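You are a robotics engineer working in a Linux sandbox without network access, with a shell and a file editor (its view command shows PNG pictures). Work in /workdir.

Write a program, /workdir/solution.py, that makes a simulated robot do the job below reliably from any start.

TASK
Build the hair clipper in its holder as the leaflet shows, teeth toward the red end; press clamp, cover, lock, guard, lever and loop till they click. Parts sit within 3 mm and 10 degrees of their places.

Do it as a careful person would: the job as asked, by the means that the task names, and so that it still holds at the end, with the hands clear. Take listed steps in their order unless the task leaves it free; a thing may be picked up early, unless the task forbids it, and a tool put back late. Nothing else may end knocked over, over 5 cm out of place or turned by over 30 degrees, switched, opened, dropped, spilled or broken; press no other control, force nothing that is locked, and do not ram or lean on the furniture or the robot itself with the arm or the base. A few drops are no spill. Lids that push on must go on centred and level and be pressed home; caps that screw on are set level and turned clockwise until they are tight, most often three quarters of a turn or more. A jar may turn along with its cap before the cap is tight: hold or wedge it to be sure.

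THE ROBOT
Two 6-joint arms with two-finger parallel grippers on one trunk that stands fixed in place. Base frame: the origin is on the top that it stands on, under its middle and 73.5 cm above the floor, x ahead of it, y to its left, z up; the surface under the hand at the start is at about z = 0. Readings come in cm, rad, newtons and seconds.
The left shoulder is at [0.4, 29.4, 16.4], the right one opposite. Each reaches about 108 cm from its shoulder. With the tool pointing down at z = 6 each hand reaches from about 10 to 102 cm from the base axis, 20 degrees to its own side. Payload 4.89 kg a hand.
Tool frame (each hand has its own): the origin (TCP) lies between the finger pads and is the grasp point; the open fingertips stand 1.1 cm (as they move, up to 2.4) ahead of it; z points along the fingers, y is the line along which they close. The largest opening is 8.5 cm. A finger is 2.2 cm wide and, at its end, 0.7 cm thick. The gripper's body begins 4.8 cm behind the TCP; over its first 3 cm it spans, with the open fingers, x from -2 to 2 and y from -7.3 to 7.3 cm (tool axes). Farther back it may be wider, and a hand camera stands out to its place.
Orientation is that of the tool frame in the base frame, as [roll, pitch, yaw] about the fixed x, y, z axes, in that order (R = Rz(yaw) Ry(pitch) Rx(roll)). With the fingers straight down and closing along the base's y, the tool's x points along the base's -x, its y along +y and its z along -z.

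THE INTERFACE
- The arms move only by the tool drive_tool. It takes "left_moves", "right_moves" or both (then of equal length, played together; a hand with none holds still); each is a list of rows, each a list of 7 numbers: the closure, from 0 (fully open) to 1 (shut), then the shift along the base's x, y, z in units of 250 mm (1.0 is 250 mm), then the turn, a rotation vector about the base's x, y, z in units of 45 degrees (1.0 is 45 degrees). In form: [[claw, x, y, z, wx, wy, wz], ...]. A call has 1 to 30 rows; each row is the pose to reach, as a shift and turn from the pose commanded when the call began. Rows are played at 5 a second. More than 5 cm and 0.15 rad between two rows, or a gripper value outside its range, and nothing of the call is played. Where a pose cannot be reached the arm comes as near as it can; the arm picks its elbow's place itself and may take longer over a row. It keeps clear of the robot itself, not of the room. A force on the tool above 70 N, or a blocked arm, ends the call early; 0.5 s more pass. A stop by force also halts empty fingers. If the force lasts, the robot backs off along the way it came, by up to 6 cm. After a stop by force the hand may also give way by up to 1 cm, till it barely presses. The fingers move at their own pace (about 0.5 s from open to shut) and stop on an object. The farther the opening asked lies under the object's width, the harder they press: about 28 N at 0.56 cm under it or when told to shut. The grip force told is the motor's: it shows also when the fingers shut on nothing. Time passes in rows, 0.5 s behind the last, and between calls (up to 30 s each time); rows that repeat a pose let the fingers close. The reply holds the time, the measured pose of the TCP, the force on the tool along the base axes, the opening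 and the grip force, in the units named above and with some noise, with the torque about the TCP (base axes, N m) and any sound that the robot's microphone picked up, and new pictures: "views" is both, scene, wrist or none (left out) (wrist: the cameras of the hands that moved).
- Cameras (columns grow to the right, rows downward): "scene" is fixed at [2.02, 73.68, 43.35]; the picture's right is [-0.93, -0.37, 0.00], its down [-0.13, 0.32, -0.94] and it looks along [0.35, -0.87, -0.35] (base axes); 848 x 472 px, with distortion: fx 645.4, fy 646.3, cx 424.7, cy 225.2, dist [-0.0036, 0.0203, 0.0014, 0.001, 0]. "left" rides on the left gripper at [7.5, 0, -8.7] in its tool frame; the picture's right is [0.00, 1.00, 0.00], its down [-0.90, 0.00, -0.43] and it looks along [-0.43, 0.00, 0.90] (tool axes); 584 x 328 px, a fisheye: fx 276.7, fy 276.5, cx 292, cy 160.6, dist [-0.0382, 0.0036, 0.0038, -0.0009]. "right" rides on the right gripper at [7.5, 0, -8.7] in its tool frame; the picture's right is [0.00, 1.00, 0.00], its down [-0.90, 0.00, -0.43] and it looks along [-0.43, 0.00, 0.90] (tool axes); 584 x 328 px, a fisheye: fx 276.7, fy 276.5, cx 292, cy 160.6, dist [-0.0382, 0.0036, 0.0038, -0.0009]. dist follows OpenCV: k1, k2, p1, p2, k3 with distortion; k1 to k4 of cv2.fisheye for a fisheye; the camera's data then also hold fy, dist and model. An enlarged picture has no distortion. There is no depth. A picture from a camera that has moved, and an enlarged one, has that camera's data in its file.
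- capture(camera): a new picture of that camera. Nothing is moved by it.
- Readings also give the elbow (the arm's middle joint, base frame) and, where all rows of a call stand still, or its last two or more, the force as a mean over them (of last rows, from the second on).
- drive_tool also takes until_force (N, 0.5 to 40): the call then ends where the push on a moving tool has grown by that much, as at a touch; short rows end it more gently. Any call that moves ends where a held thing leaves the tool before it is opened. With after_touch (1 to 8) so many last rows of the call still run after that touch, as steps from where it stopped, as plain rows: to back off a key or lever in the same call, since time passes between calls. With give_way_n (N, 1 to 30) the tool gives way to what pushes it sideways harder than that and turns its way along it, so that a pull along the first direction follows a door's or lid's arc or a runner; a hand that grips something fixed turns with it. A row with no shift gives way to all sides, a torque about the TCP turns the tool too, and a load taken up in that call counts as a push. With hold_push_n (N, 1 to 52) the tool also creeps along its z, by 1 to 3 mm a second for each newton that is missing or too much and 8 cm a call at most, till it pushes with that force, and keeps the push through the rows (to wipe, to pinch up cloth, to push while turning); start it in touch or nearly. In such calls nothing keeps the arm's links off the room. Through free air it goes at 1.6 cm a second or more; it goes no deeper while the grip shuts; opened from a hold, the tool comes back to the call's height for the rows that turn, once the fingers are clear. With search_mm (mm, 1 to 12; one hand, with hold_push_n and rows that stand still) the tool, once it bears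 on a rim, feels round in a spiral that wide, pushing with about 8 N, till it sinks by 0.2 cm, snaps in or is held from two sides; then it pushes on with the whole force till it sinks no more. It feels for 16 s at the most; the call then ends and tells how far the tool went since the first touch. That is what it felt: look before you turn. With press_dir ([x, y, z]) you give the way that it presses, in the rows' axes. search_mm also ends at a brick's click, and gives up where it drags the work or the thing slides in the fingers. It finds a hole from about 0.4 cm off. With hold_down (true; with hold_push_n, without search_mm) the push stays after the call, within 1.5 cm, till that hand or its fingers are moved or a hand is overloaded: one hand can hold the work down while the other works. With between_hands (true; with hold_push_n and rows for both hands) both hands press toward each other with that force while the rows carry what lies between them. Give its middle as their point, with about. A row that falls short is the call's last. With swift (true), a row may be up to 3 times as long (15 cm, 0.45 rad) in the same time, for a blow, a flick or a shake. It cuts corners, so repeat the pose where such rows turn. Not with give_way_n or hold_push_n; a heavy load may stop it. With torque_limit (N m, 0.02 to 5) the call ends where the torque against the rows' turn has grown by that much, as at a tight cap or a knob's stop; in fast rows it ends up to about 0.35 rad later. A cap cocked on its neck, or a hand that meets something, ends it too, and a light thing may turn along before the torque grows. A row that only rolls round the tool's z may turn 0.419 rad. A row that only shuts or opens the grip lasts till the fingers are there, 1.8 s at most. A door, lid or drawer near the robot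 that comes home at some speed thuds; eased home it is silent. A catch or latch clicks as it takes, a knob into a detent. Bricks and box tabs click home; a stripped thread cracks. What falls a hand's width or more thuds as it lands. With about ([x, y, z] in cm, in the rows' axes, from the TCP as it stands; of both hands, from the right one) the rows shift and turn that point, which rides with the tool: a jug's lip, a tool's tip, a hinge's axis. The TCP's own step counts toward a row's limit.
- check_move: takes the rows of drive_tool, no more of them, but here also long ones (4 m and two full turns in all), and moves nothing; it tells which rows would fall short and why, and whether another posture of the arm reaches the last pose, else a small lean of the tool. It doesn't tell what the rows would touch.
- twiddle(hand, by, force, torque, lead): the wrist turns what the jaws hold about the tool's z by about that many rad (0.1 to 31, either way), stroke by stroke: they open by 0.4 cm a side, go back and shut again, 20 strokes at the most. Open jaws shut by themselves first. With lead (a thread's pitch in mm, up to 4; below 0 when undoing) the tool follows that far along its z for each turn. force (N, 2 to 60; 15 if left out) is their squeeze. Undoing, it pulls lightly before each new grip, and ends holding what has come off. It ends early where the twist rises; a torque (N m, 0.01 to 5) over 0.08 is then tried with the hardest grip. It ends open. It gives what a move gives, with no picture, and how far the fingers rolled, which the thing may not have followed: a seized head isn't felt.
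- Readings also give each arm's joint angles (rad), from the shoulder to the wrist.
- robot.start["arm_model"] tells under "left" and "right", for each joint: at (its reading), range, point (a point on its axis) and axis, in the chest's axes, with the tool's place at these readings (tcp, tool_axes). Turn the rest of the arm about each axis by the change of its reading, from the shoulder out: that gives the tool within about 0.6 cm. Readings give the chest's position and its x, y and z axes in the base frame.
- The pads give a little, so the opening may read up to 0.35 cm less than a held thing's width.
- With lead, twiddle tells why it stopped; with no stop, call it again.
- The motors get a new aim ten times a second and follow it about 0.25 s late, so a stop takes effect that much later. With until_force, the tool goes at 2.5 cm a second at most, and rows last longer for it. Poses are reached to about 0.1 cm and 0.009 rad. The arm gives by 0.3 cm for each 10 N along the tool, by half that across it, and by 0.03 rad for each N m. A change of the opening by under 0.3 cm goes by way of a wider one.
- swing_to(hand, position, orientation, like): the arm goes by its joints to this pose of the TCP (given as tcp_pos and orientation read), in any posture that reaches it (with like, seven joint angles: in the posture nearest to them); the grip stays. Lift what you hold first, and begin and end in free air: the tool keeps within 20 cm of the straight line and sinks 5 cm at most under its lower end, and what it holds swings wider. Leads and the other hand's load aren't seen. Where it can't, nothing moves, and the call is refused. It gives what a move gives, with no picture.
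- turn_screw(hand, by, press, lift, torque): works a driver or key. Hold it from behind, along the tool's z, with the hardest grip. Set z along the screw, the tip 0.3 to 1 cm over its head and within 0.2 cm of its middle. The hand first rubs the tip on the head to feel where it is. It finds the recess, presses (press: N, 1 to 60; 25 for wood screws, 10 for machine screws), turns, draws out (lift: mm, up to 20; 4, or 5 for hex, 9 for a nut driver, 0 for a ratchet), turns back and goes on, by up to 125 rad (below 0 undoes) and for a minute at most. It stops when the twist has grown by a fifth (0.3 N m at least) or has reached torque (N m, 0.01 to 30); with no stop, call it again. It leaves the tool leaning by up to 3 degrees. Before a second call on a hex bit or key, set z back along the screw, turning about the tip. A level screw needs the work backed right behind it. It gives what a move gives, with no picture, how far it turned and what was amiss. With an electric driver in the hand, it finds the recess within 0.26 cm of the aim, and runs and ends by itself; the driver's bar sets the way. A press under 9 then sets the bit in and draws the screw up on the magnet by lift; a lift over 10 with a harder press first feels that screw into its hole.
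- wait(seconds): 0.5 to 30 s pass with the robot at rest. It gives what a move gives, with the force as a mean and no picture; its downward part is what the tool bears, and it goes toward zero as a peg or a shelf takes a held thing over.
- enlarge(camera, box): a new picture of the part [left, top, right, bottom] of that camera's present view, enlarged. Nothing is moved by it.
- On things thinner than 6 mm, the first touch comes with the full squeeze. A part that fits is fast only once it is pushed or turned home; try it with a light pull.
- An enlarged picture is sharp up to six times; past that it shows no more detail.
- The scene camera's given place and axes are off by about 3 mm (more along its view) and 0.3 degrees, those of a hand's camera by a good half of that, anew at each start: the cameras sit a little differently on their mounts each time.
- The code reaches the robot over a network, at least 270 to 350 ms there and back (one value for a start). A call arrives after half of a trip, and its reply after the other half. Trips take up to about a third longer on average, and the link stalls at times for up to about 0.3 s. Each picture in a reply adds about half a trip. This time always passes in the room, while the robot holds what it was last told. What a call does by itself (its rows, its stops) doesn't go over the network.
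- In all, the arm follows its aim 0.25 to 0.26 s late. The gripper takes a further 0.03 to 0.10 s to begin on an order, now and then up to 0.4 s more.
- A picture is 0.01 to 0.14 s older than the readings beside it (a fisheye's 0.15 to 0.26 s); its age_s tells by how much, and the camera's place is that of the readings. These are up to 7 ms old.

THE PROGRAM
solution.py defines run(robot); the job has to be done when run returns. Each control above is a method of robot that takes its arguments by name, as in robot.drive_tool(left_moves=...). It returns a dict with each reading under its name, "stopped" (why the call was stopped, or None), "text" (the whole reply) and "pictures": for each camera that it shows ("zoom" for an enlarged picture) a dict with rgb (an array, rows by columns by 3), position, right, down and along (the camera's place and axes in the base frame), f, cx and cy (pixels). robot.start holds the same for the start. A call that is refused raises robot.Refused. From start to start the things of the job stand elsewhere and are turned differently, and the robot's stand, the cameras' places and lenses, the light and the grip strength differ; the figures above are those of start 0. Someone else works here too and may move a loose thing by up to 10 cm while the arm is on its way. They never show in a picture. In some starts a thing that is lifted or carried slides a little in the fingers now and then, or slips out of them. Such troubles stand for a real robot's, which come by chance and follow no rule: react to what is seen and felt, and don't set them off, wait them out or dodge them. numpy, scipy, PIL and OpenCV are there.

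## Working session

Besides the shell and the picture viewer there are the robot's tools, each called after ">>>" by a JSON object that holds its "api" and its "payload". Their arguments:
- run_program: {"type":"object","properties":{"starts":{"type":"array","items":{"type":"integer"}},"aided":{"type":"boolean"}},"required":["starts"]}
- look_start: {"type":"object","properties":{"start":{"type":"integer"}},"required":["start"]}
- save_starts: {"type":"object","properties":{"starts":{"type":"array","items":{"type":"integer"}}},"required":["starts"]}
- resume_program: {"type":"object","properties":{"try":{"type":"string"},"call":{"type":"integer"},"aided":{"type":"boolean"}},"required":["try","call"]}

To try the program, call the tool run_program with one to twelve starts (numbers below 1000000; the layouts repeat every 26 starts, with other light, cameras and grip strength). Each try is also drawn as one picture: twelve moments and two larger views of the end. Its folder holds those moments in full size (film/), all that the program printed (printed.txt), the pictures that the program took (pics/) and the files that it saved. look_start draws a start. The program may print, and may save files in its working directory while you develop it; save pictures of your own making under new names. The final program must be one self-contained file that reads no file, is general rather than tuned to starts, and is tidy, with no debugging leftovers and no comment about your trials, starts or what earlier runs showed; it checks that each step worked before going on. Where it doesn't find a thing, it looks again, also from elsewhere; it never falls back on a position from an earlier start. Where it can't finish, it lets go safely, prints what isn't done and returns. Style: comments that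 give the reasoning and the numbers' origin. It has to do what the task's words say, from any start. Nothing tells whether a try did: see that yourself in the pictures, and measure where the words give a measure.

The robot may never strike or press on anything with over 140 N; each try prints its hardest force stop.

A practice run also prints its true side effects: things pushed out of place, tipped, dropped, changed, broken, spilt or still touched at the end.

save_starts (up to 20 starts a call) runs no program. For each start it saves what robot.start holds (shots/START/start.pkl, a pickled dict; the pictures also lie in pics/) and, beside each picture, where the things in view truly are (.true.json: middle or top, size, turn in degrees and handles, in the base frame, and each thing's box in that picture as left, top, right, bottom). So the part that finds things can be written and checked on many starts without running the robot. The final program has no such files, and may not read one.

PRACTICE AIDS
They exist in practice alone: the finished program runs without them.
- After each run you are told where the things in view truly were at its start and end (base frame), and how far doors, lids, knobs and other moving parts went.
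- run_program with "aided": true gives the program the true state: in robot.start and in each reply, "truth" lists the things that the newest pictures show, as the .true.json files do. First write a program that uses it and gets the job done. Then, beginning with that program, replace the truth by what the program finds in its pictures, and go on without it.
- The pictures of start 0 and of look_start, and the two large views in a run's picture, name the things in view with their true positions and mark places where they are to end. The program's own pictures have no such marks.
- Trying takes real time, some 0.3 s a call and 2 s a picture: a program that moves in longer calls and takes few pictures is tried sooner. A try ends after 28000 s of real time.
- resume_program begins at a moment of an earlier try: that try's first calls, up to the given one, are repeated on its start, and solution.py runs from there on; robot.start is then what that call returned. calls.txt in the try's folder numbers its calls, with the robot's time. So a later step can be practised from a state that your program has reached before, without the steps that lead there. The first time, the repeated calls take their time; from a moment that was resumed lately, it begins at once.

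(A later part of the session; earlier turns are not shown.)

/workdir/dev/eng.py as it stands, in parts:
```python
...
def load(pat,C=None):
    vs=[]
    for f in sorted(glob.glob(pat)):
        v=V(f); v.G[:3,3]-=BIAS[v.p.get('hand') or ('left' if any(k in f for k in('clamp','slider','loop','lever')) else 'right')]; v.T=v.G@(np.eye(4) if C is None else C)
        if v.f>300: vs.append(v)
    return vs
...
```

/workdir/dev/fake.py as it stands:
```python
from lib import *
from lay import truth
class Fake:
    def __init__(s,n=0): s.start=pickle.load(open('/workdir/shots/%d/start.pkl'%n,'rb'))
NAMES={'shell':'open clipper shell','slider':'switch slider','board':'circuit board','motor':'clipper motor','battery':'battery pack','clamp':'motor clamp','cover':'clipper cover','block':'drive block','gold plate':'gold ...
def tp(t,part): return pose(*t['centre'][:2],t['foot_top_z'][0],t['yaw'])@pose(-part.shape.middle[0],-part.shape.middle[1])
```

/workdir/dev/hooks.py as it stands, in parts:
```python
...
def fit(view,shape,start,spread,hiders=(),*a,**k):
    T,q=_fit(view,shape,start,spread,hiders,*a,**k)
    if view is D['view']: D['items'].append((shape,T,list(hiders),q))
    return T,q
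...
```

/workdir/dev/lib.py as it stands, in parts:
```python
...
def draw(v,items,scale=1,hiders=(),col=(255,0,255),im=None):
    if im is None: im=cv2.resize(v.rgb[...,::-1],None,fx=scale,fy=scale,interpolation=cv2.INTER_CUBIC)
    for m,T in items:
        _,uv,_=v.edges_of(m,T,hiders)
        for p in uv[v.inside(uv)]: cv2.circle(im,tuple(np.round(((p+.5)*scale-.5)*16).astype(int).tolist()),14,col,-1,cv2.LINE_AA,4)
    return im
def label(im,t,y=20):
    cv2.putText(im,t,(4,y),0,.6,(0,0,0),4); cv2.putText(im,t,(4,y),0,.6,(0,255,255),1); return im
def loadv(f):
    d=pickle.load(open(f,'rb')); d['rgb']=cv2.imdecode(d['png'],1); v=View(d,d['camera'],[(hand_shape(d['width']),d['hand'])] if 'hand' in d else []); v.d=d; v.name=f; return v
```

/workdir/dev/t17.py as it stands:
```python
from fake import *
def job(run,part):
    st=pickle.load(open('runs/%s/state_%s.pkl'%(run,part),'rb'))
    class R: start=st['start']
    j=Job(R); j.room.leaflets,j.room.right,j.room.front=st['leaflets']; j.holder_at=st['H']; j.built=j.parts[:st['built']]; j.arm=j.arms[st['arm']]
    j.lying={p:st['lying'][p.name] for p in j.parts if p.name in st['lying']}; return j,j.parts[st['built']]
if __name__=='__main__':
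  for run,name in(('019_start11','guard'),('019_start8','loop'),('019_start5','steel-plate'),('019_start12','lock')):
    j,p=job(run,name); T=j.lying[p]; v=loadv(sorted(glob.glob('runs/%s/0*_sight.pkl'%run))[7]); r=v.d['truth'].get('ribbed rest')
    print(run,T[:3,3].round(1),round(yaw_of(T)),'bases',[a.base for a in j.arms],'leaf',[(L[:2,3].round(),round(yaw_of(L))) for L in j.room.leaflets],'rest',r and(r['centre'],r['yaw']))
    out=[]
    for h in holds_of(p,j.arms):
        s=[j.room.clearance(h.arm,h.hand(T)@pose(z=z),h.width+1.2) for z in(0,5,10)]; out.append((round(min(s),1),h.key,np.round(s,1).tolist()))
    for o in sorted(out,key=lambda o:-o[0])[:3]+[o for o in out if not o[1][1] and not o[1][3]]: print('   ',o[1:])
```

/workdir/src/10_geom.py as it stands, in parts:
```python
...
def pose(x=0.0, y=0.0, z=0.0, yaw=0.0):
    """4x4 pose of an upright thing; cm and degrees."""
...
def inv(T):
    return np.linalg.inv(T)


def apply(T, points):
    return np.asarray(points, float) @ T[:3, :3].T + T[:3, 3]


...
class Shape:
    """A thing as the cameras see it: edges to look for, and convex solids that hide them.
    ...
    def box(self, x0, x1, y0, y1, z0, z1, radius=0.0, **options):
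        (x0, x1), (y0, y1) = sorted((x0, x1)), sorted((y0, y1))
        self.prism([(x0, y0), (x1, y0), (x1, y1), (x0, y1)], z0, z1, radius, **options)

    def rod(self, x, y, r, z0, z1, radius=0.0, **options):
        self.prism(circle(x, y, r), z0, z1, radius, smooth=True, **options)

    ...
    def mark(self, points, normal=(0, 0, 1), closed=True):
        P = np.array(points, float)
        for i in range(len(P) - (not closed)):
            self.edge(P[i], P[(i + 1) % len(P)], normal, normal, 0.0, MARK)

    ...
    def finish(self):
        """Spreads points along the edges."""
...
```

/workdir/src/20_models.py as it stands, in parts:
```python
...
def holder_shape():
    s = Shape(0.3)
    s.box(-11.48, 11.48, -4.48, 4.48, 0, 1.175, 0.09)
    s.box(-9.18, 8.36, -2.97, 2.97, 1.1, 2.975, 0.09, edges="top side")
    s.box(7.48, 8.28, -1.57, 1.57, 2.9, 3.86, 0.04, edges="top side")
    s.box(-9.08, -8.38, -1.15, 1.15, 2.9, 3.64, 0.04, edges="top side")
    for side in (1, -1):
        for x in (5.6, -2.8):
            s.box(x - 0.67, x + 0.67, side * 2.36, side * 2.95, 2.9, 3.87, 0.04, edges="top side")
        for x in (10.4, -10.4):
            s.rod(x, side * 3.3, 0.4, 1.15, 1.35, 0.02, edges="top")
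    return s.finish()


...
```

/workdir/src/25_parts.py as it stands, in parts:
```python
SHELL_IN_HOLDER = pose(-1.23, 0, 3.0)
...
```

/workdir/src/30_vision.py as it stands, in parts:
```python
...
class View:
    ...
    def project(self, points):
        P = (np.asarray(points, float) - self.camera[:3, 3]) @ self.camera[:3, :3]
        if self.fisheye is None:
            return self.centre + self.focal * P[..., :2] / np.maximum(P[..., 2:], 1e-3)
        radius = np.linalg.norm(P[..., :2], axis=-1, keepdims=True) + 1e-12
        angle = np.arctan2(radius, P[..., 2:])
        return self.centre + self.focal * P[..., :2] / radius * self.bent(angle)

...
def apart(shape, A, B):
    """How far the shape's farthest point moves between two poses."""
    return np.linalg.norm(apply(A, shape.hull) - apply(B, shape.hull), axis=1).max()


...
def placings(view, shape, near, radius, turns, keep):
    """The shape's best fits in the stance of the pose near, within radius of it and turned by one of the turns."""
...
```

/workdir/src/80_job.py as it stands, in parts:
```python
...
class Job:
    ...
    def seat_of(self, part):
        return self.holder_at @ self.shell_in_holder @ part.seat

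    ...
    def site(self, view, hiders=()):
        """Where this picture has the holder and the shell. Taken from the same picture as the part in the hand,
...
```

View /workdir/v/a.png

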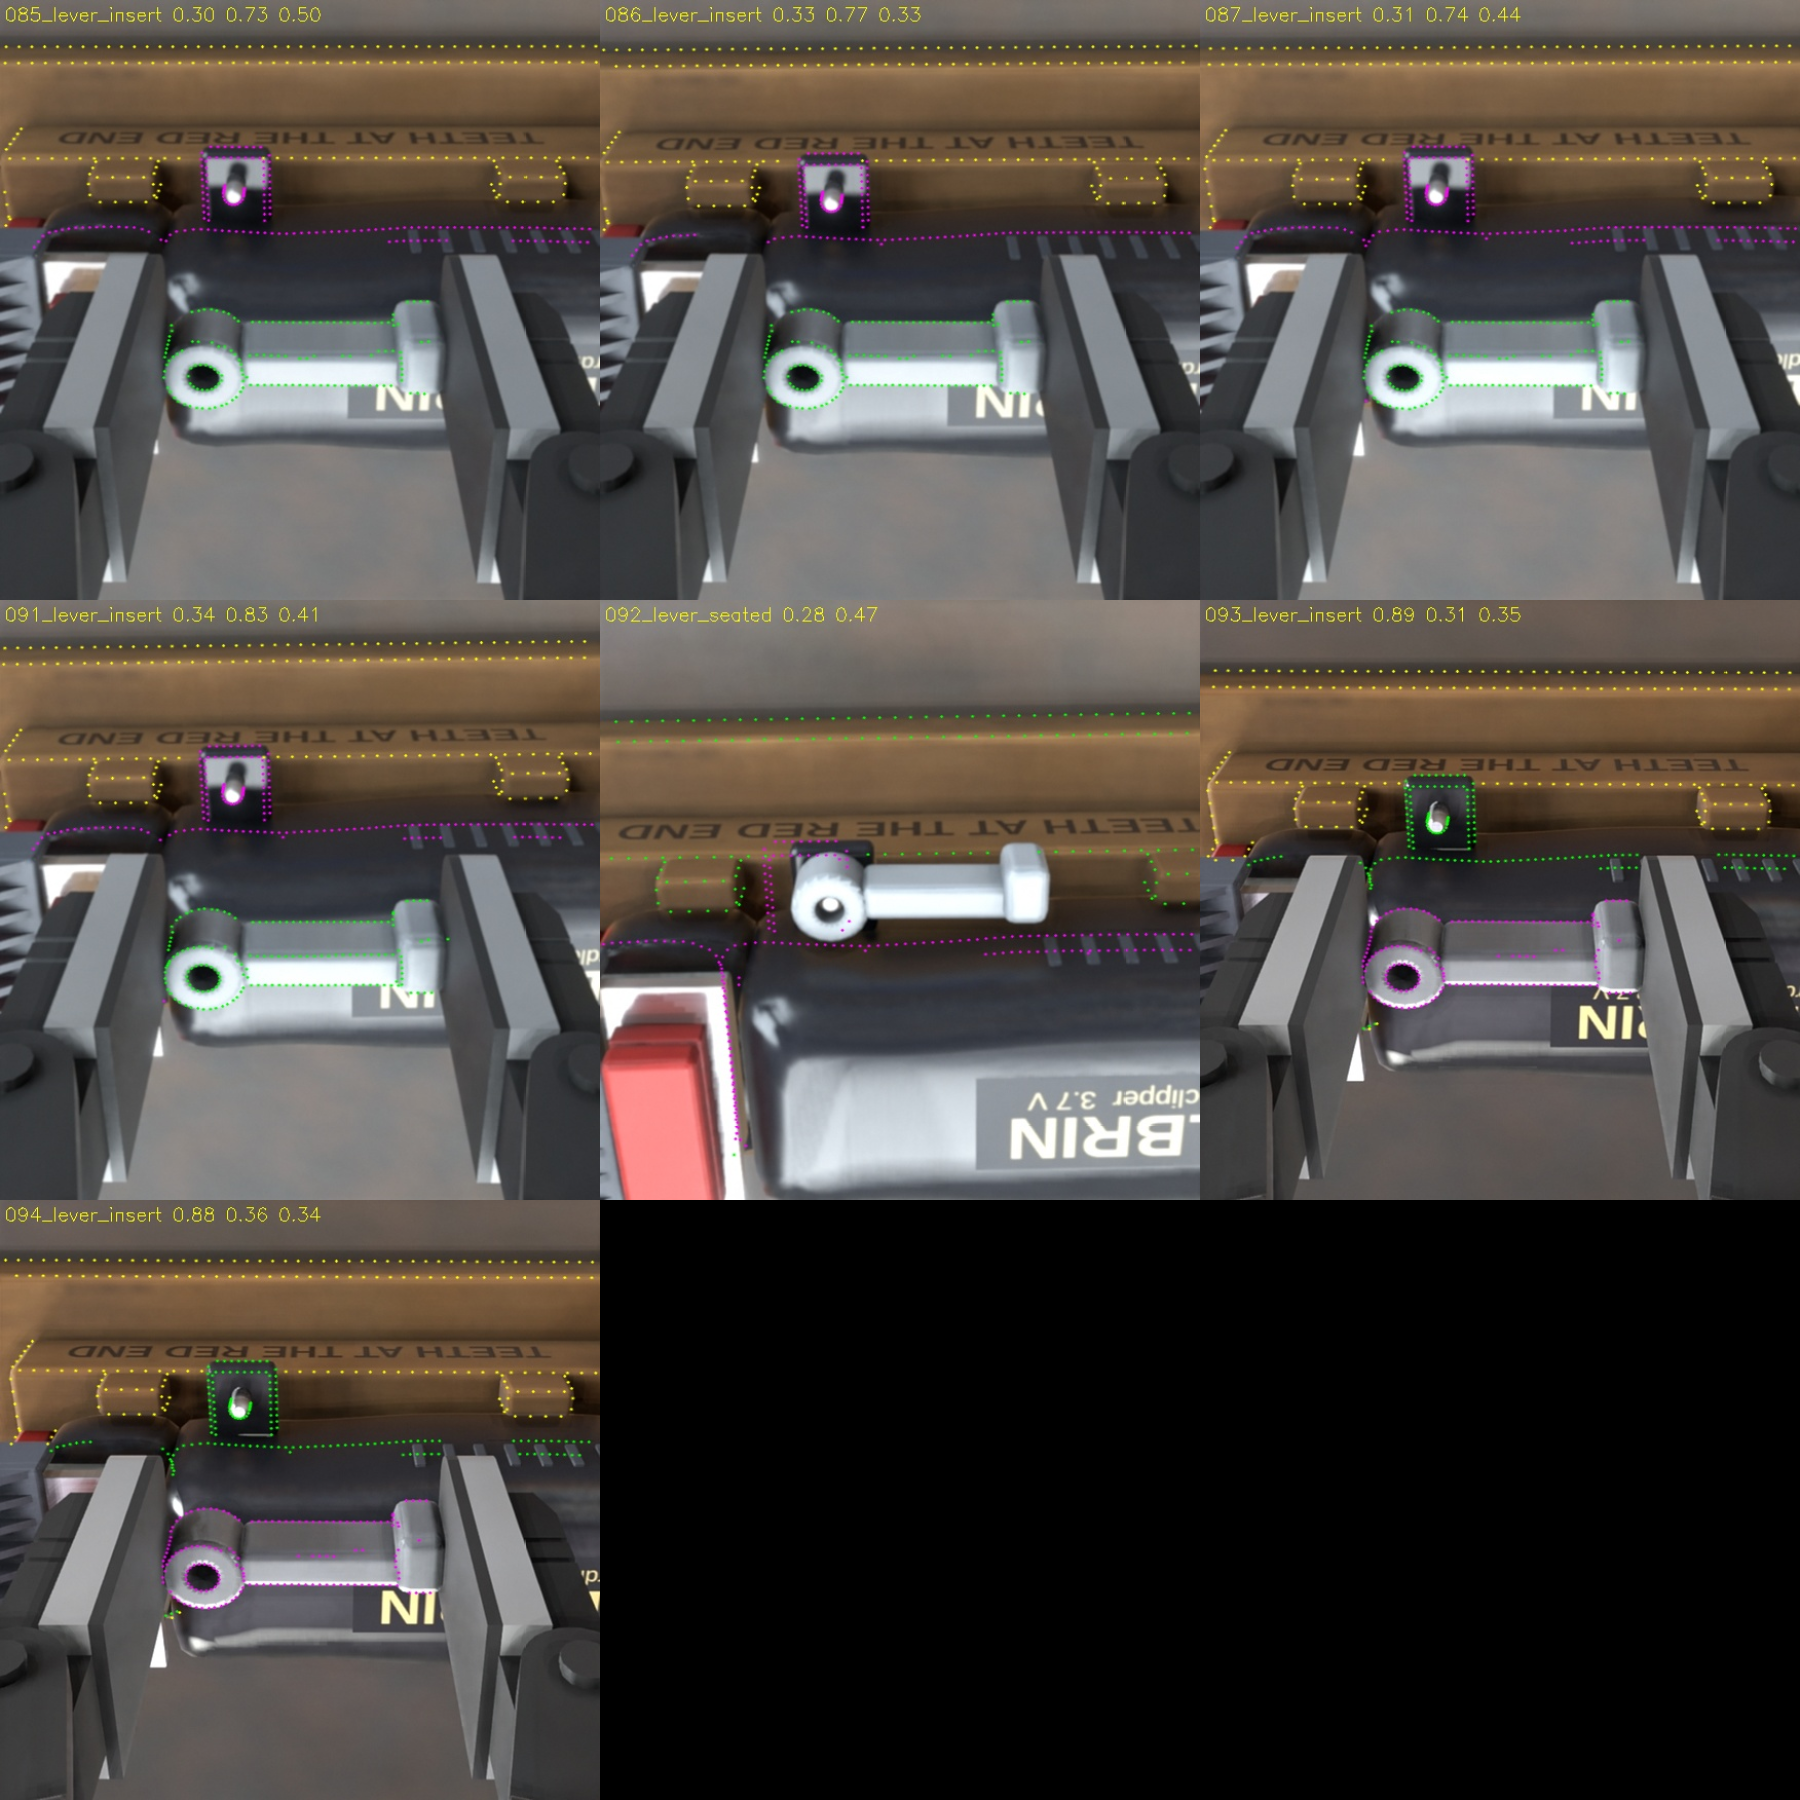

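```bash
cd /workdir && cat > dev/t43.py <<'E'
from t17 import *
def tab_shape(x0,x1,y0,y1,pin):
    s=Shape(0.1)
    s.box(x0,x1,y0,y1,0.82,1.21,0.1,creases=False)
    s.mark([(x0+.1,y0+.1,1.21),(x1-.1,y0+.1,1.21),(x1-.1,y1-.1,1.21),(x0+.1,y1-.1,1.21)])
    s.spacing=.06; s.rod(*pin,0.195,1.21,1.94,0.18,creases=False,edges="top side")
    return s.finish()
TAB={'lever':tab_shape(3.78,5.12,-3.68,-2.0,(4.45,-3.05)),'loop':tab_shape(-8.63,-6.9,-.67,.67,(-8,0))}
ims=[]
for name in('lever','loop'):
  for f in sorted(glob.glob('runs/0[12][3459]_start*/*_%s_insert.pkl'%name)):
    run=f.split('/')[1]
    if not os.path.exists('runs/%s/state_%s.pkl'%(run,name)): continue
    j,p=job(run,name); st=pickle.load(open('runs/%s/state_%s.pkl'%(run,name),'rb')); j.shell_in_holder=st['S'] if run>'023' else SHELL_IN_HOLDER
    v=loadv(f); it={n:(T,q) for n,T,q in v.d['items']}; held=it.get('imprint',it.get(name))
    hid=[(p.shape,held[0])] if held else []
    H,S=j.site(v,hid); hid+=[(q.shape,j.seat_of(q)) for q in j.built[1:]]
    v.hiders+=hid
    fits=placings(v,TAB[name],H@SHELL_IN_HOLDER,.5,(0,),5)
    fits=[fit(v,TAB[name],H@SHELL_IN_HOLDER@pose(x,y),[.1,.1,0,0,0,0]) for x in(-.2,0,.2) for y in(-.2,0,.2)]
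    T,q=max(fits,key=lambda f:f[1]); pin=p.seat[:3,3]
    a,b=apply(inv(H)@S,pin)-apply(SHELL_IN_HOLDER,pin),apply(inv(H)@T,pin)-apply(SHELL_IN_HOLDER,pin)
    others=[f[1] for f in fits if apart(TAB[name],f[0],T)>.06]
    print(f[5:-11].ljust(26),'site',a[:2].round(2),'tab',b[:2].round(2),'diff',(b-a)[:2].round(2),'q %.2f next %.2f'%(q,max(others+[0])))
    im=draw(v,[(TAB[name],T)],2); c=(v.project(apply(T,pin))*2).astype(int); im=cv2.copyMakeBorder(im,200,200,200,200,0)[c[1]+90:c[1]+310,c[0]+90:c[0]+310]
    ims.append(label(im,f[5:-11].replace('start','').replace('_'+name,'')))
while len(ims)%9: ims.append(ims[0]*0)
cv2.imwrite('v/a.png',np.vstack([np.hstack(ims[i:i+9]) for i in range(0,len(ims),9)]))
E
python3 dev/t43.py
```

```text
Traceback (most recent call last):
  File "/workdir/dev/t43.py", line 14, in <module>
    j,p=job(run,name); st=pickle.load(open('runs/%s/state_%s.pkl'%(run,name),'rb')); j.shell_in_holder=st['S'] if run>'023' else SHELL_IN_HOLDER
        ~~~^^^^^^^^^^
  File "/workdir/dev/t17.py", line 5, in job
    j=Job(R); j.room.leaflets,j.room.right,j.room.front=st['leaflets']; j.holder_at=st['H']; j.built=j.parts[:st['built']]; j.arm=j.arms[st['arm']]
              ^^^^^^^^^^^^^^^^^^^^^^^^^^^^^^^^^^^^^^^^^
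ValueError: not enough values to unpack (expected 3, got 1)
```

View /workdir/v/a.png

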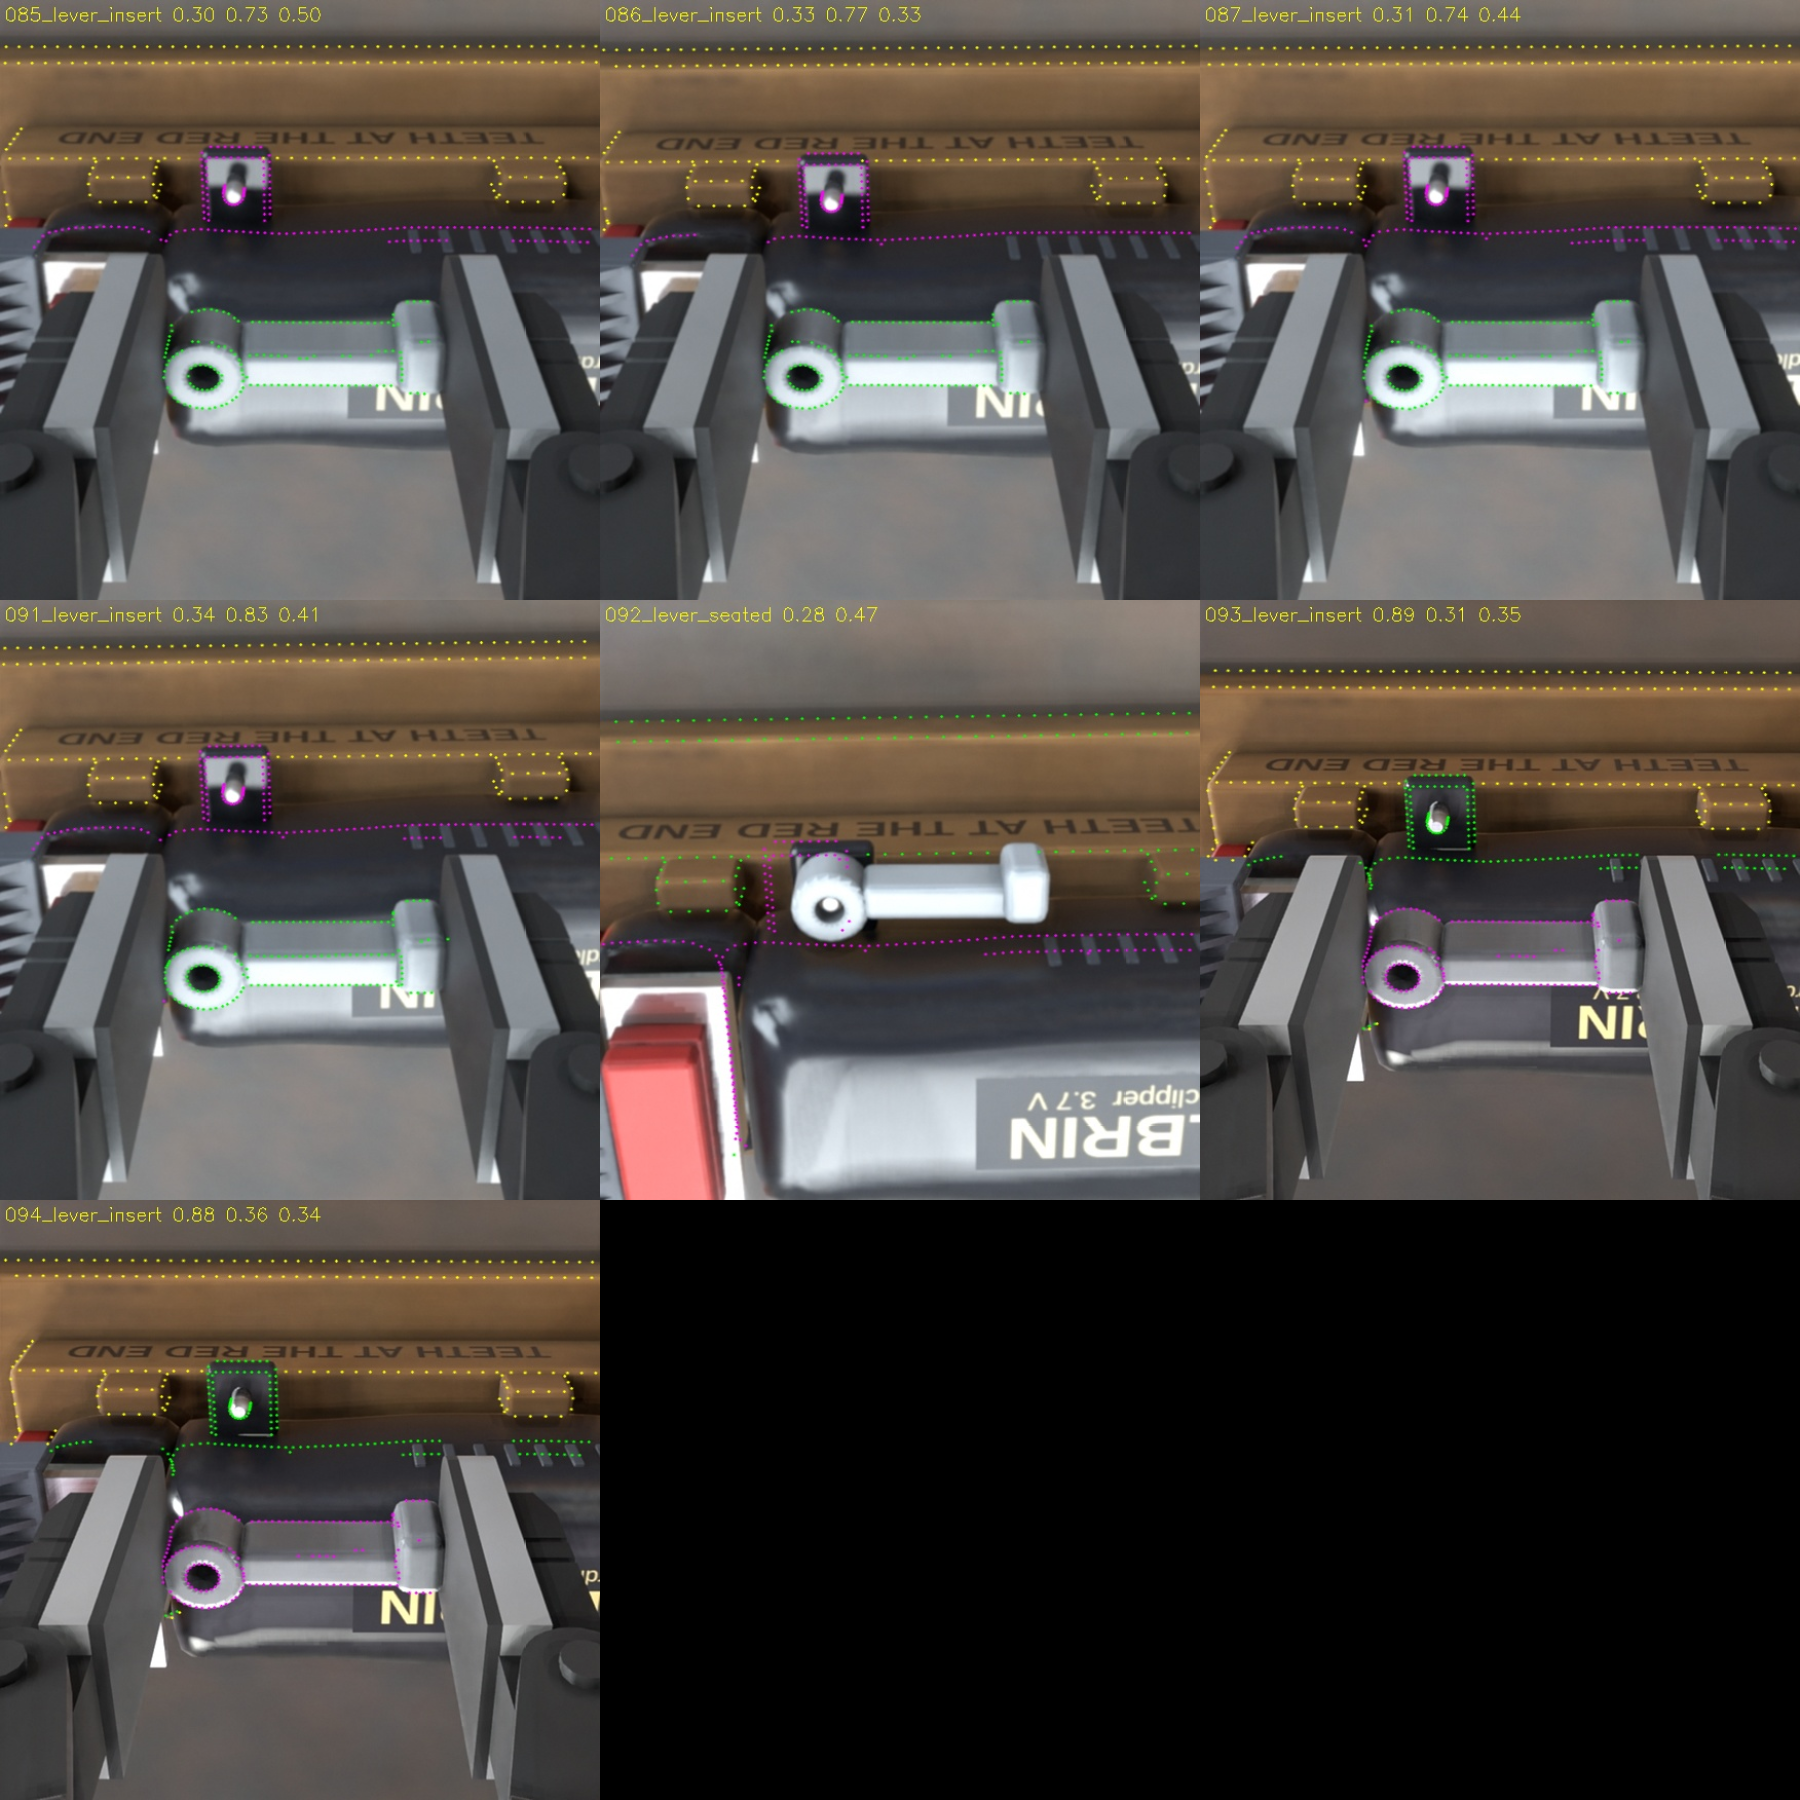

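```bash
cd /workdir && sed -i "s#runs/0\[12\]\[3459\]_start\*#runs/0[12][359]_start*#; s#    if not os.path.exists#    if run<'019' or not os.path.exists#" dev/t43.py && python3 dev/t43.py
```

```text
019_start13/082_lever      site [-0.09 -0.  ] tab [-0.1 -0. ] diff [-0.01  0.  ] q 0.64 next 0.44
019_start14/095_lever      site [-0.09 -0.02] tab [-0.1  -0.02] diff [-0.01 -0.  ] q 0.59 next 0.39
019_start15/085_lever      site [-0.09  0.02] tab [-0.1   0.02] diff [-0.01  0.  ] q 0.65 next 0.42
019_start16/093_lever      site [-0.08  0.02] tab [-0.09  0.03] diff [-0.01  0.01] q 0.63 next 0.45
019_start8/100_lever       site [-0.08 -0.02] tab [-0.09 -0.02] diff [-0.01 -0.01] q 0.48 next 0.46
019_start9/084_lever       site [-0.    0.02] tab [-0.    0.02] diff [-0.  0.] q 0.62 next 0.25
023_start17/111_lever      site [-0.09 -0.05] tab [-0.08 -0.05] diff [ 0.01 -0.  ] q 0.56 next 0.31
023_start17/112_lever      site [-0.21 -0.13] tab [-0.22 -0.19] diff [-0.02 -0.06] q 0.42 next 0.37
023_start17/113_lever      site [-0.14 -0.01] tab [ 0.23 -0.16] diff [ 0.37 -0.15] q 0.19 next 0.18
023_start18/086_lever      site [-0.    0.03] tab [-0.    0.03] diff [0. 0.] q 0.69 next 0.42
023_start19/100_lever      site [-0.07  0.09] tab [-0.07  0.08] diff [ 0.   -0.01] q 0.60 next 0.44
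023_start20/085_lever      site [0.03 0.05] tab [0.04 0.05] diff [0. 0.] q 0.46 next 0.35
025_start17/085_lever      site [0.31 0.05] tab [0.   0.04] diff [-0.3 -0. ] q 0.49 next 0.36
025_start17/086_lever      site [0.31 0.12] tab [0.03 0.14] diff [-0.28  0.02] q 0.49 next 0.42
025_start17/087_lever      site [0.28 0.01] tab [0.04 0.01] diff [-0.24 -0.  ] q 0.48 next 0.41
025_start17/091_lever      site [0.3  0.05] tab [0.03 0.04] diff [-0.26 -0.  ] q 0.50 next 0.42
025_start18/082_lever      site [-0.12 -0.01] tab [-0.13 -0.02] diff [-0.   -0.01] q 0.56 next 0.44
025_start22/092_lever      site [-0.11  0.02] tab [-0.12 -0.07] diff [-0.01 -0.09] q 0.54 next 0.52
025_start24/093_lever      site [0.03 0.1 ] tab [0.03 0.11] diff [0.   0.01] q 0.49 next 0.47
025_start24/094_lever      site [0.04 0.07] tab [0.03 0.07] diff [-0.   -0.01] q 0.56 next 0.47
025_start25/096_lever      site [-0.07  0.03] tab [-0.06  0.03] diff [0. 0.] q 0.49 next 0.37
025_start6/091_lever       site [ 0.01 -0.03] tab [ 0.01 -0.04] diff [ 0.   -0.01] q 0.48 next 0.41
019_start13/087_loop       site [-0.05 -0.01] tab [-0.07 -0.01] diff [-0.01  0.  ] q 0.70 next 0.52
019_start14/100_loop       site [-0.06 -0.04] tab [-0.07 -0.05] diff [-0.01 -0.01] q 0.73 next 0.54
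019_start15/090_loop       site [-0.05 -0.06] tab [-0.07 -0.07] diff [-0.01 -0.01] q 0.73 next 0.58
019_start16/098_loop       site [-0.07  0.06] tab [-0.08  0.06] diff [-0.01  0.  ] q 0.61 next 0.32
019_start16/099_loop       site [-0.07  0.07] tab [-0.08  0.08] diff [-0.01  0.01] q 0.63 next 0.26
019_start9/089_loop        site [-0.06 -0.03] tab [-0.08 -0.04] diff [-0.02 -0.01] q 0.61 next 0.34
023_start19/105_loop       site [-0.07 -0.04] tab [-0.05 -0.06] diff [ 0.03 -0.02] q 0.56 next 0.48
023_start19/106_loop       site [-0.07 -0.05] tab [-0.06 -0.05] diff [ 0.01 -0.01] q 0.67 next 0.52
023_start19/110_loop       site [-0.07 -0.04] tab [-0.04 -0.05] diff [ 0.03 -0.01] q 0.59 next 0.55
023_start20/093_loop       site [-0.   -0.01] tab [ 0.01 -0.01] diff [ 0.01 -0.  ] q 0.59 next 0.46
025_start17/096_loop       site [ 0.29 -0.13] tab [ 0.03 -0.14] diff [-0.26 -0.01] q 0.74 next 0.51
025_start22/100_loop       site [-0.08  0.06] tab [-0.09  0.06] diff [-0.01  0.  ] q 0.53 next 0.42
025_start24/099_loop       site [0.03 0.01] tab [0.04 0.  ] diff [ 0.02 -0.01] q 0.53 next 0.41
025_start25/101_loop       site [-0.05  0.01] tab [-0.05  0.01] diff [ 0. -0.] q 0.65 next 0.39
025_start6/096_loop        site [ 0.03 -0.03] tab [ 0.02 -0.03] diff [-0.01 -0.  ] q 0.55 next 0.42
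```

```bash
cd /workdir && for r in runs/02[35]_start*; do echo -n "${r:5} "; grep -o "shell \[.*\]" $r/log.txt | tr -d '[]' | awk '{printf "%.2f/%.2f/%.0f ", $2+1.28,$3,$4*1000}' | sed 's/0\././g'; echo; done
```

```text
023_start17 -.01/.06/2 .03/.01/4 .05/.01/4 .02/.05/1 .02/.04/-10 -.03/.03/-12 -.03/.10/-16 .04/.13/-15 -.01/.12/-18 -.01/.13/-20 -.06/.12/-21 -.02/.06/-23 
023_start18 .08/-.03/3 .08/.05/0 .01/.04/3 -.03/.02/3 -.02/-.02/8 .01/-.01/8 .01/.01/1 -.00/-.01/-1 -.03/-.02/-1 -.02/-.00/2 .00/.01/3 .01/.01/3 .02/.01/4 
023_start19 .09/-.02/-3 .05/-.02/-3 -.00/-.02/-3 .06/.06/1 .04/.04/5 .06/.06/2 .12/.12/1 .01/.04/-5 -.02/-.01/-7 -.02/-.02/-6 -.06/.02/-6 -.05/.01/-7 -.04/-.01/-6 -.06/-.06/-4 
023_start20 .01/-.03/5 .02/-.04/4 .03/-.03/3 .01/.06/1 -.02/.02/-3 -.02/.02/-4 .02/.05/0 .01/.04/0 .03/.04/0 .05/.05/2 .02/.06/1 .01/.06/2 .02/.04/1 -.02/-.01/5 
025_start17 .06/.03/-1 .08/-.05/9 .10/-.01/6 .05/.05/1 .06/.04/2 .02/.05/1 .06/.11/-8 .06/.06/-8 .04/.06/-8 .03/.06/-7 .10/.06/-5 .33/.07/-5 .34/.04/-7 .35/-.03/-3 
025_start18 .03/.00/-1 .05/-.03/-1 .03/-.05/2 .01/.05/2 -.02/.04/-12 .02/.04/-11 .02/.06/-16 .04/.04/-15 .03/.04/-13 .02/.02/-13 -.01/-.09/-13 -.00/-.09/-13 -.00/-.15/-14 
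025_start22 .08/.05/-3 .07/.06/-3 .05/.05/-3 .02/-.05/-1 .06/.02/-9 -.01/.04/-9 -.00/.03/-7 -.02/.02/-6 -.02/.04/-3 -.02/.02/-5 -.01/.04/-4 -.01/.03/-5 -.03/.03/-6 -.03/.01/-6 
025_start23 -.04/-.06/-1 .09/.06/1 .08/.06/0 .06/.05/1 
025_start24 -.02/.05/-10 -.04/.06/1 -.03/.02/6 -.04/.06/2 -.03/.01/-6 .00/-.01/-6 -.05/-.01/-2 .03/.02/1 .06/.04/2 .09/.06/3 .08/.06/3 .08/.06/4 .06/.07/4 .04/.05/6 
025_start25 -.00/-.02/-5 -.02/-.06/-2 -.03/-.05/-2 -.01/.05/1 -.03/.04/-4 -.05/.04/-4 -.04/.06/-8 -.05/.06/-6 -.05/.06/-4 -.06/.07/-4 -.00/.06/-3 -.02/.03/-4 .00/-.01/-6 .15/-.03/-4 
025_start5 .05/-.04/2 .06/-.05/-2 -.00/.00/-6 .02/.03/1 .04/-.03/5 -.00/-.02/6 -.02/-.03/5 .08/.01/9 .08/-.01/4 
025_start6 .03/.05/-4 .01/.05/-4 -.02/.05/-4 -.01/-.06/-1 .02/.03/-11 .04/.01/-10 -.05/-.05/-3 .06/-.05/-2 .04/-.05/-3 .03/-.04/-3 .08/-.03/-1 -.07/-.03/-2 -.03/-.04/-2 -.04/-.06/0 
```

View /workdir/v/a.png

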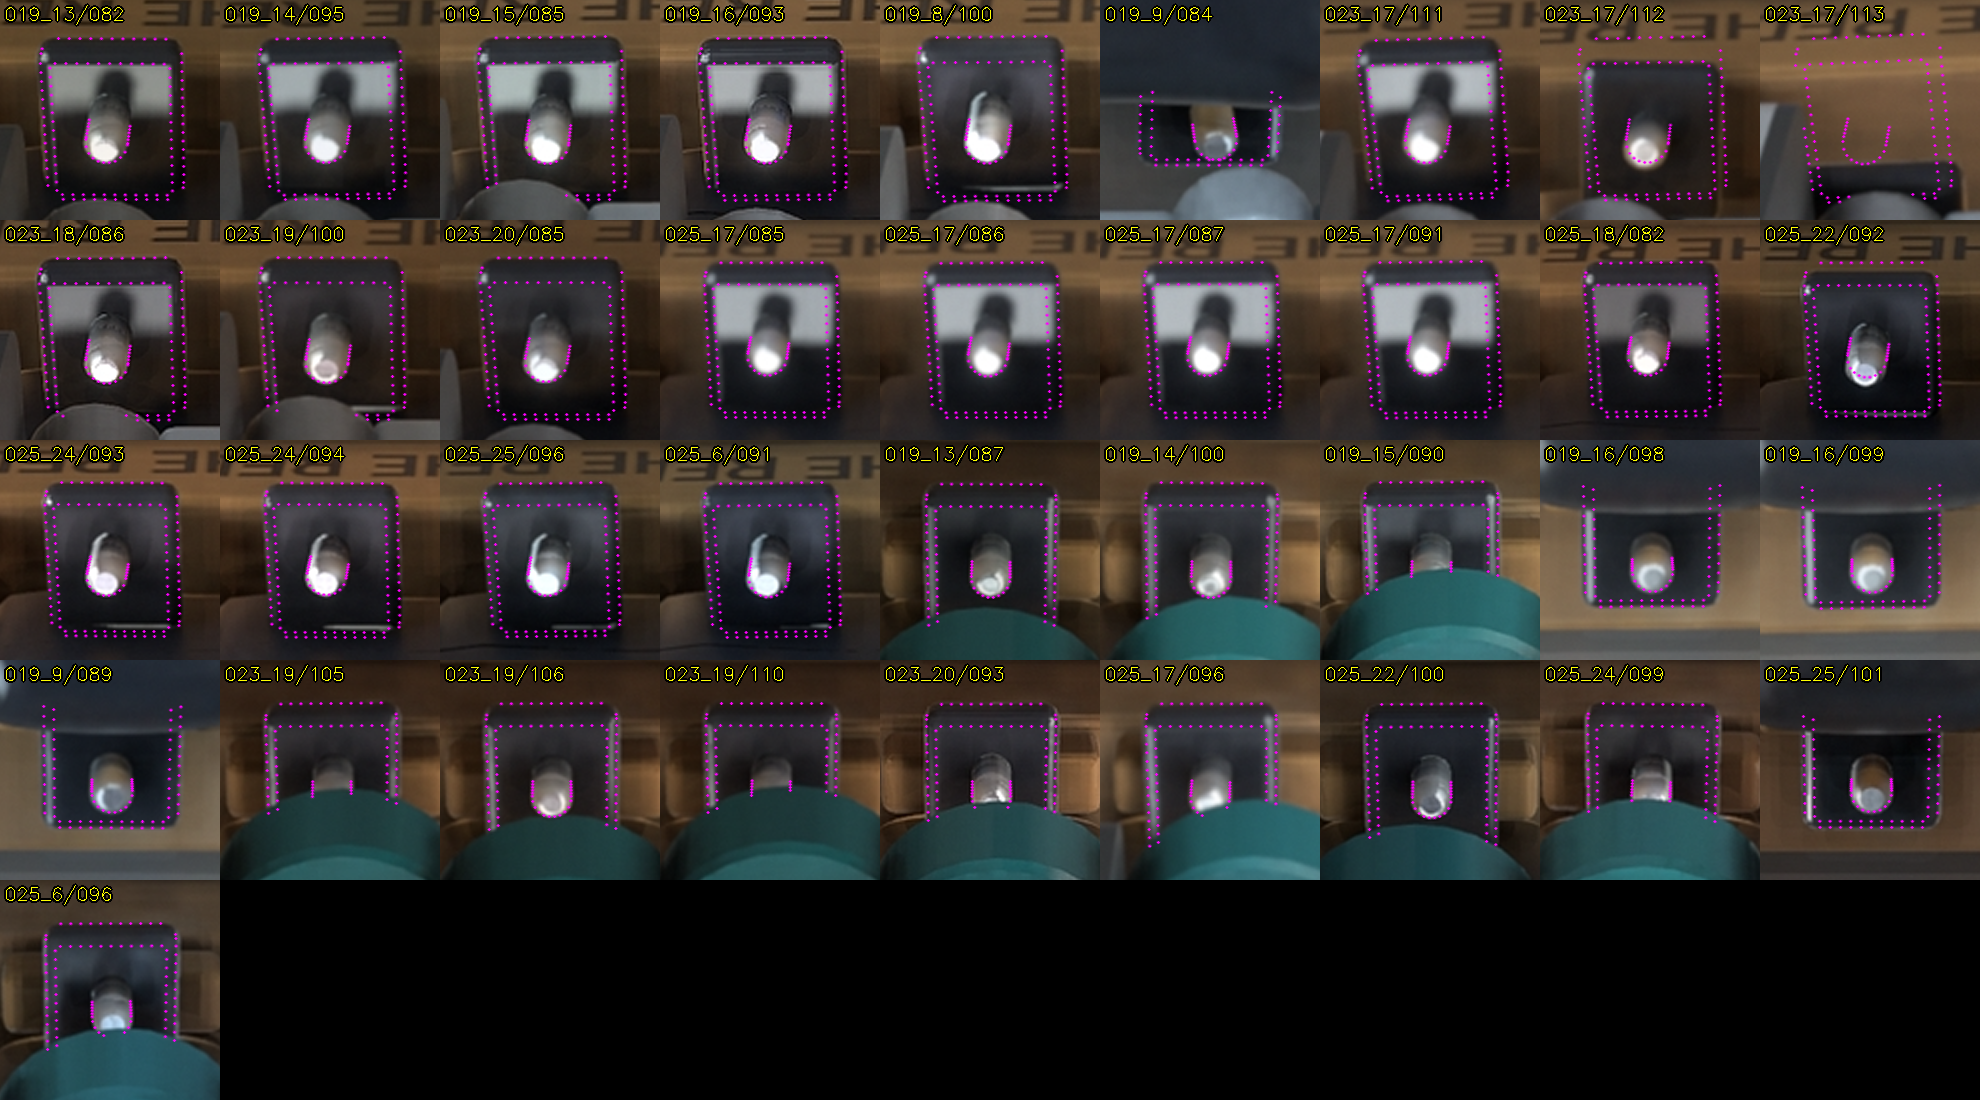

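```bash
cd /workdir && for r in 025_start{6,18,22,24,25}; do echo "## $r"; dev/lg $r lever 120 | grep -v -E "recognise|grasp|truth|search|STOPPED|out of reach" | head -24; done
```

```text
## 025_start6
== lever t 752 call 334 cpu 111
 in fingers True [-0.01 -0. -0. 0. 0. 0. ] q0 0.90 max 0.90 w 4.02
 [807 359] heard: snap TOUCH [-0.5, 0.7, 0.6] 4.02
 lower True off [ 0.02 -0.01 -0.02] F [-0.5 0.7 0.6] w 4.02
 seated True [] shell [-1.313 -0.044 -0.002]
== loop t 811 call 363 cpu 114
 in fingers True [ 0. -0. 0. -0. 0. -0.] q0 0.83 max 0.84 w 2.02
 [846 382] heard: snap TOUCH [0.1, 0.7, 1.7] 2.02
 lower True off [-0.04 0.04 -0.03] F [0.1 0.7 1.7] w 2.02
 seated True [] shell [-1.324 -0.059 0. ]
## 025_start18
== lever t 618 call 291 cpu 99
 in fingers True [ 0. 0. -0. -0. 0. 0.] q0 0.86 max 0.86 w 4.01
 [653 309] heard: snap TOUCH [0.4, -0.3, 0.7] 4.01
 lower True off [0.01 0.01 0.02] F [ 0.4 -0.3 0.7] w 4.01
 seated True [] shell [-1.284 -0.149 -0.014]
== loop t 657 call 313 cpu 101
 [762 352] TOUCH [0.2, -0.3, 0.1] 3.21
 [771 359] stops so far: 1, the hardest at 70 N the force on the tool passed its limit at 70 N (the readings are from af
 [788 365] stops so far: 1, the hardest at 70 N [0.1, -0.7, -0.9] 6.0
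 [792 366] stops so far: 1, the hardest at 70 N [-0.2, 0.5, 0.8] 6.0
 [801 368] stops so far: 1, the hardest at 70 N [0.5, -0.2, 0.1] 4.21
 [803 371] stops so far: 1, the hardest at 70 N [-0.3, -1.0, 0.4] 4.21
 [804 372] stops so far: 1, the hardest at 70 N [0.2, -0.5, 0.4] 4.21
 [806 373] stops so far: 1, the hardest at 70 N [-0.1, -0.6, 0.6] 4.21
 [807 374] stops so far: 1, the hardest at 70 N [-0.3, -0.2, 0.4] 3.02
 [816 376] stops so far: 1, the hardest at 70 N [-0.1, -0.3, -0.2] 3.02
 [823 377] stops so far: 1, the hardest at 70 N [-0.3, 0.1, 0.0] 3.02
Stopped: it would not go in. Not built in: loop
## 025_start22
== lever t 801 call 385 cpu 111
 in fingers True [ 0. 0. 0. 0. -0. 0.] q0 0.78 max 0.79 w 4.0
 [849 408] heard: snap TOUCH [-0.1, 0.2, 1.2] 4.0
 lower True off [-0. 0.05 0.02] F [-0.1 0.2 1.2] w 4.0
 seated True [] shell [-1.308 0.031 -0.006]
== loop t 854 call 412 cpu 115
 [882 426] TOUCH [-0.8, -0.2, 0.8] 1.99
 moved aside [25.9 29.9 2.6] lean 15
 in fingers True [-0. -0. 0. -0. 0. 0.] q0 0.81 max 0.81 w 2.0
 [914 444] heard: snap [-1.3, -0.3, 8.1] 2.0
 lower True off [ 0.07 -0.01 -0.05] F [-1.3 -0.3 8.1] w 2.0
 seated True [] shell [-1.309 0.012 -0.006]
## 025_start24
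== lever t 860 call 428 cpu 115
 [894 446] TOUCH [-0.5, 0.7, 0.1] 0.61
 moved aside [19.9 14.8 2.7] lean 0
 in fingers True [-0. -0. 0. -0. 0. 0.] q0 0.89 max 0.89 w 4.01
 [951 473] TOUCH [-0.6, -0.2, 0.4] 4.01
 [960 479] TOUCH [-0.5, -0.1, 0.0] 4.01
 [968 484] TOUCH [0.6, -0.1, 0.1] 4.01
 [974 488] TOUCH [1.1, 0.0, 0.1] 4.01
 [984 495] TOUCH [-0.1, 0.2, -0.3] 4.01
 lower False off [0.11 0.01 0.69] F [-0.1 0.2 -0.3] w 4.01
 in fingers True [ 0. -0. 0. 0. 0. 0.] q0 0.88 max 0.88 w 4.01
 [1004 508] heard: snap TOUCH [-0.7, 0.4, 1.8] 4.01
 lower True off [0. 0.02 0. ] F [-0.7 0.4 1.8] w 4.01
 seated True [] shell [-1.218 0.074 0.004]
== loop t 1008 call 512 cpu 120
 in fingers True [ 0. -0. -0. -0. -0. 0.] q0 0.84 max 0.85 w 1.99
 [1061 544] TOUCH [-1.2, 0.7, -0.5] 1.99
 [1065 546] TOUCH [-0.1, 0.4, 0.2] 1.99
 [1075 553] TOUCH [-0.4, 0.3, 1.2] 1.99
 [1091 564] heard: snap [0.6, 0.2, 6.0] 1.99
 lower True off [ 0.03 -0.05 -0.05] F [0.6 0.2 6. ] w 1.99
 seated True [] shell [-1.241 0.05 0.006]
## 025_start25
== lever t 884 call 401 cpu 112
 in fingers True [ 0. -0. -0. -0. -0. 0.] q0 0.77 max 0.77 w 4.0
 [921 420] heard: snap TOUCH [-0.9, -0.1, 0.6] 4.0
 lower True off [-0.04 -0.02 -0.03] F [-0.9 -0.1 0.6] w 4.0
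 seated True [] shell [-1.279 -0.009 -0.006]
== loop t 925 call 424 cpu 114
 in fingers True [-0. -0. 0. -0. 0. -0.] q0 0.72 max 0.72 w 2.01
 [976 449] heard: snap TOUCH [-0.3, 0.0, 1.2] 2.01
 lower True off [-0.05 0. -0.02] F [-0.3 0. 1.2] w 2.01
 seated True [] shell [-1.13 -0.027 -0.004]
```

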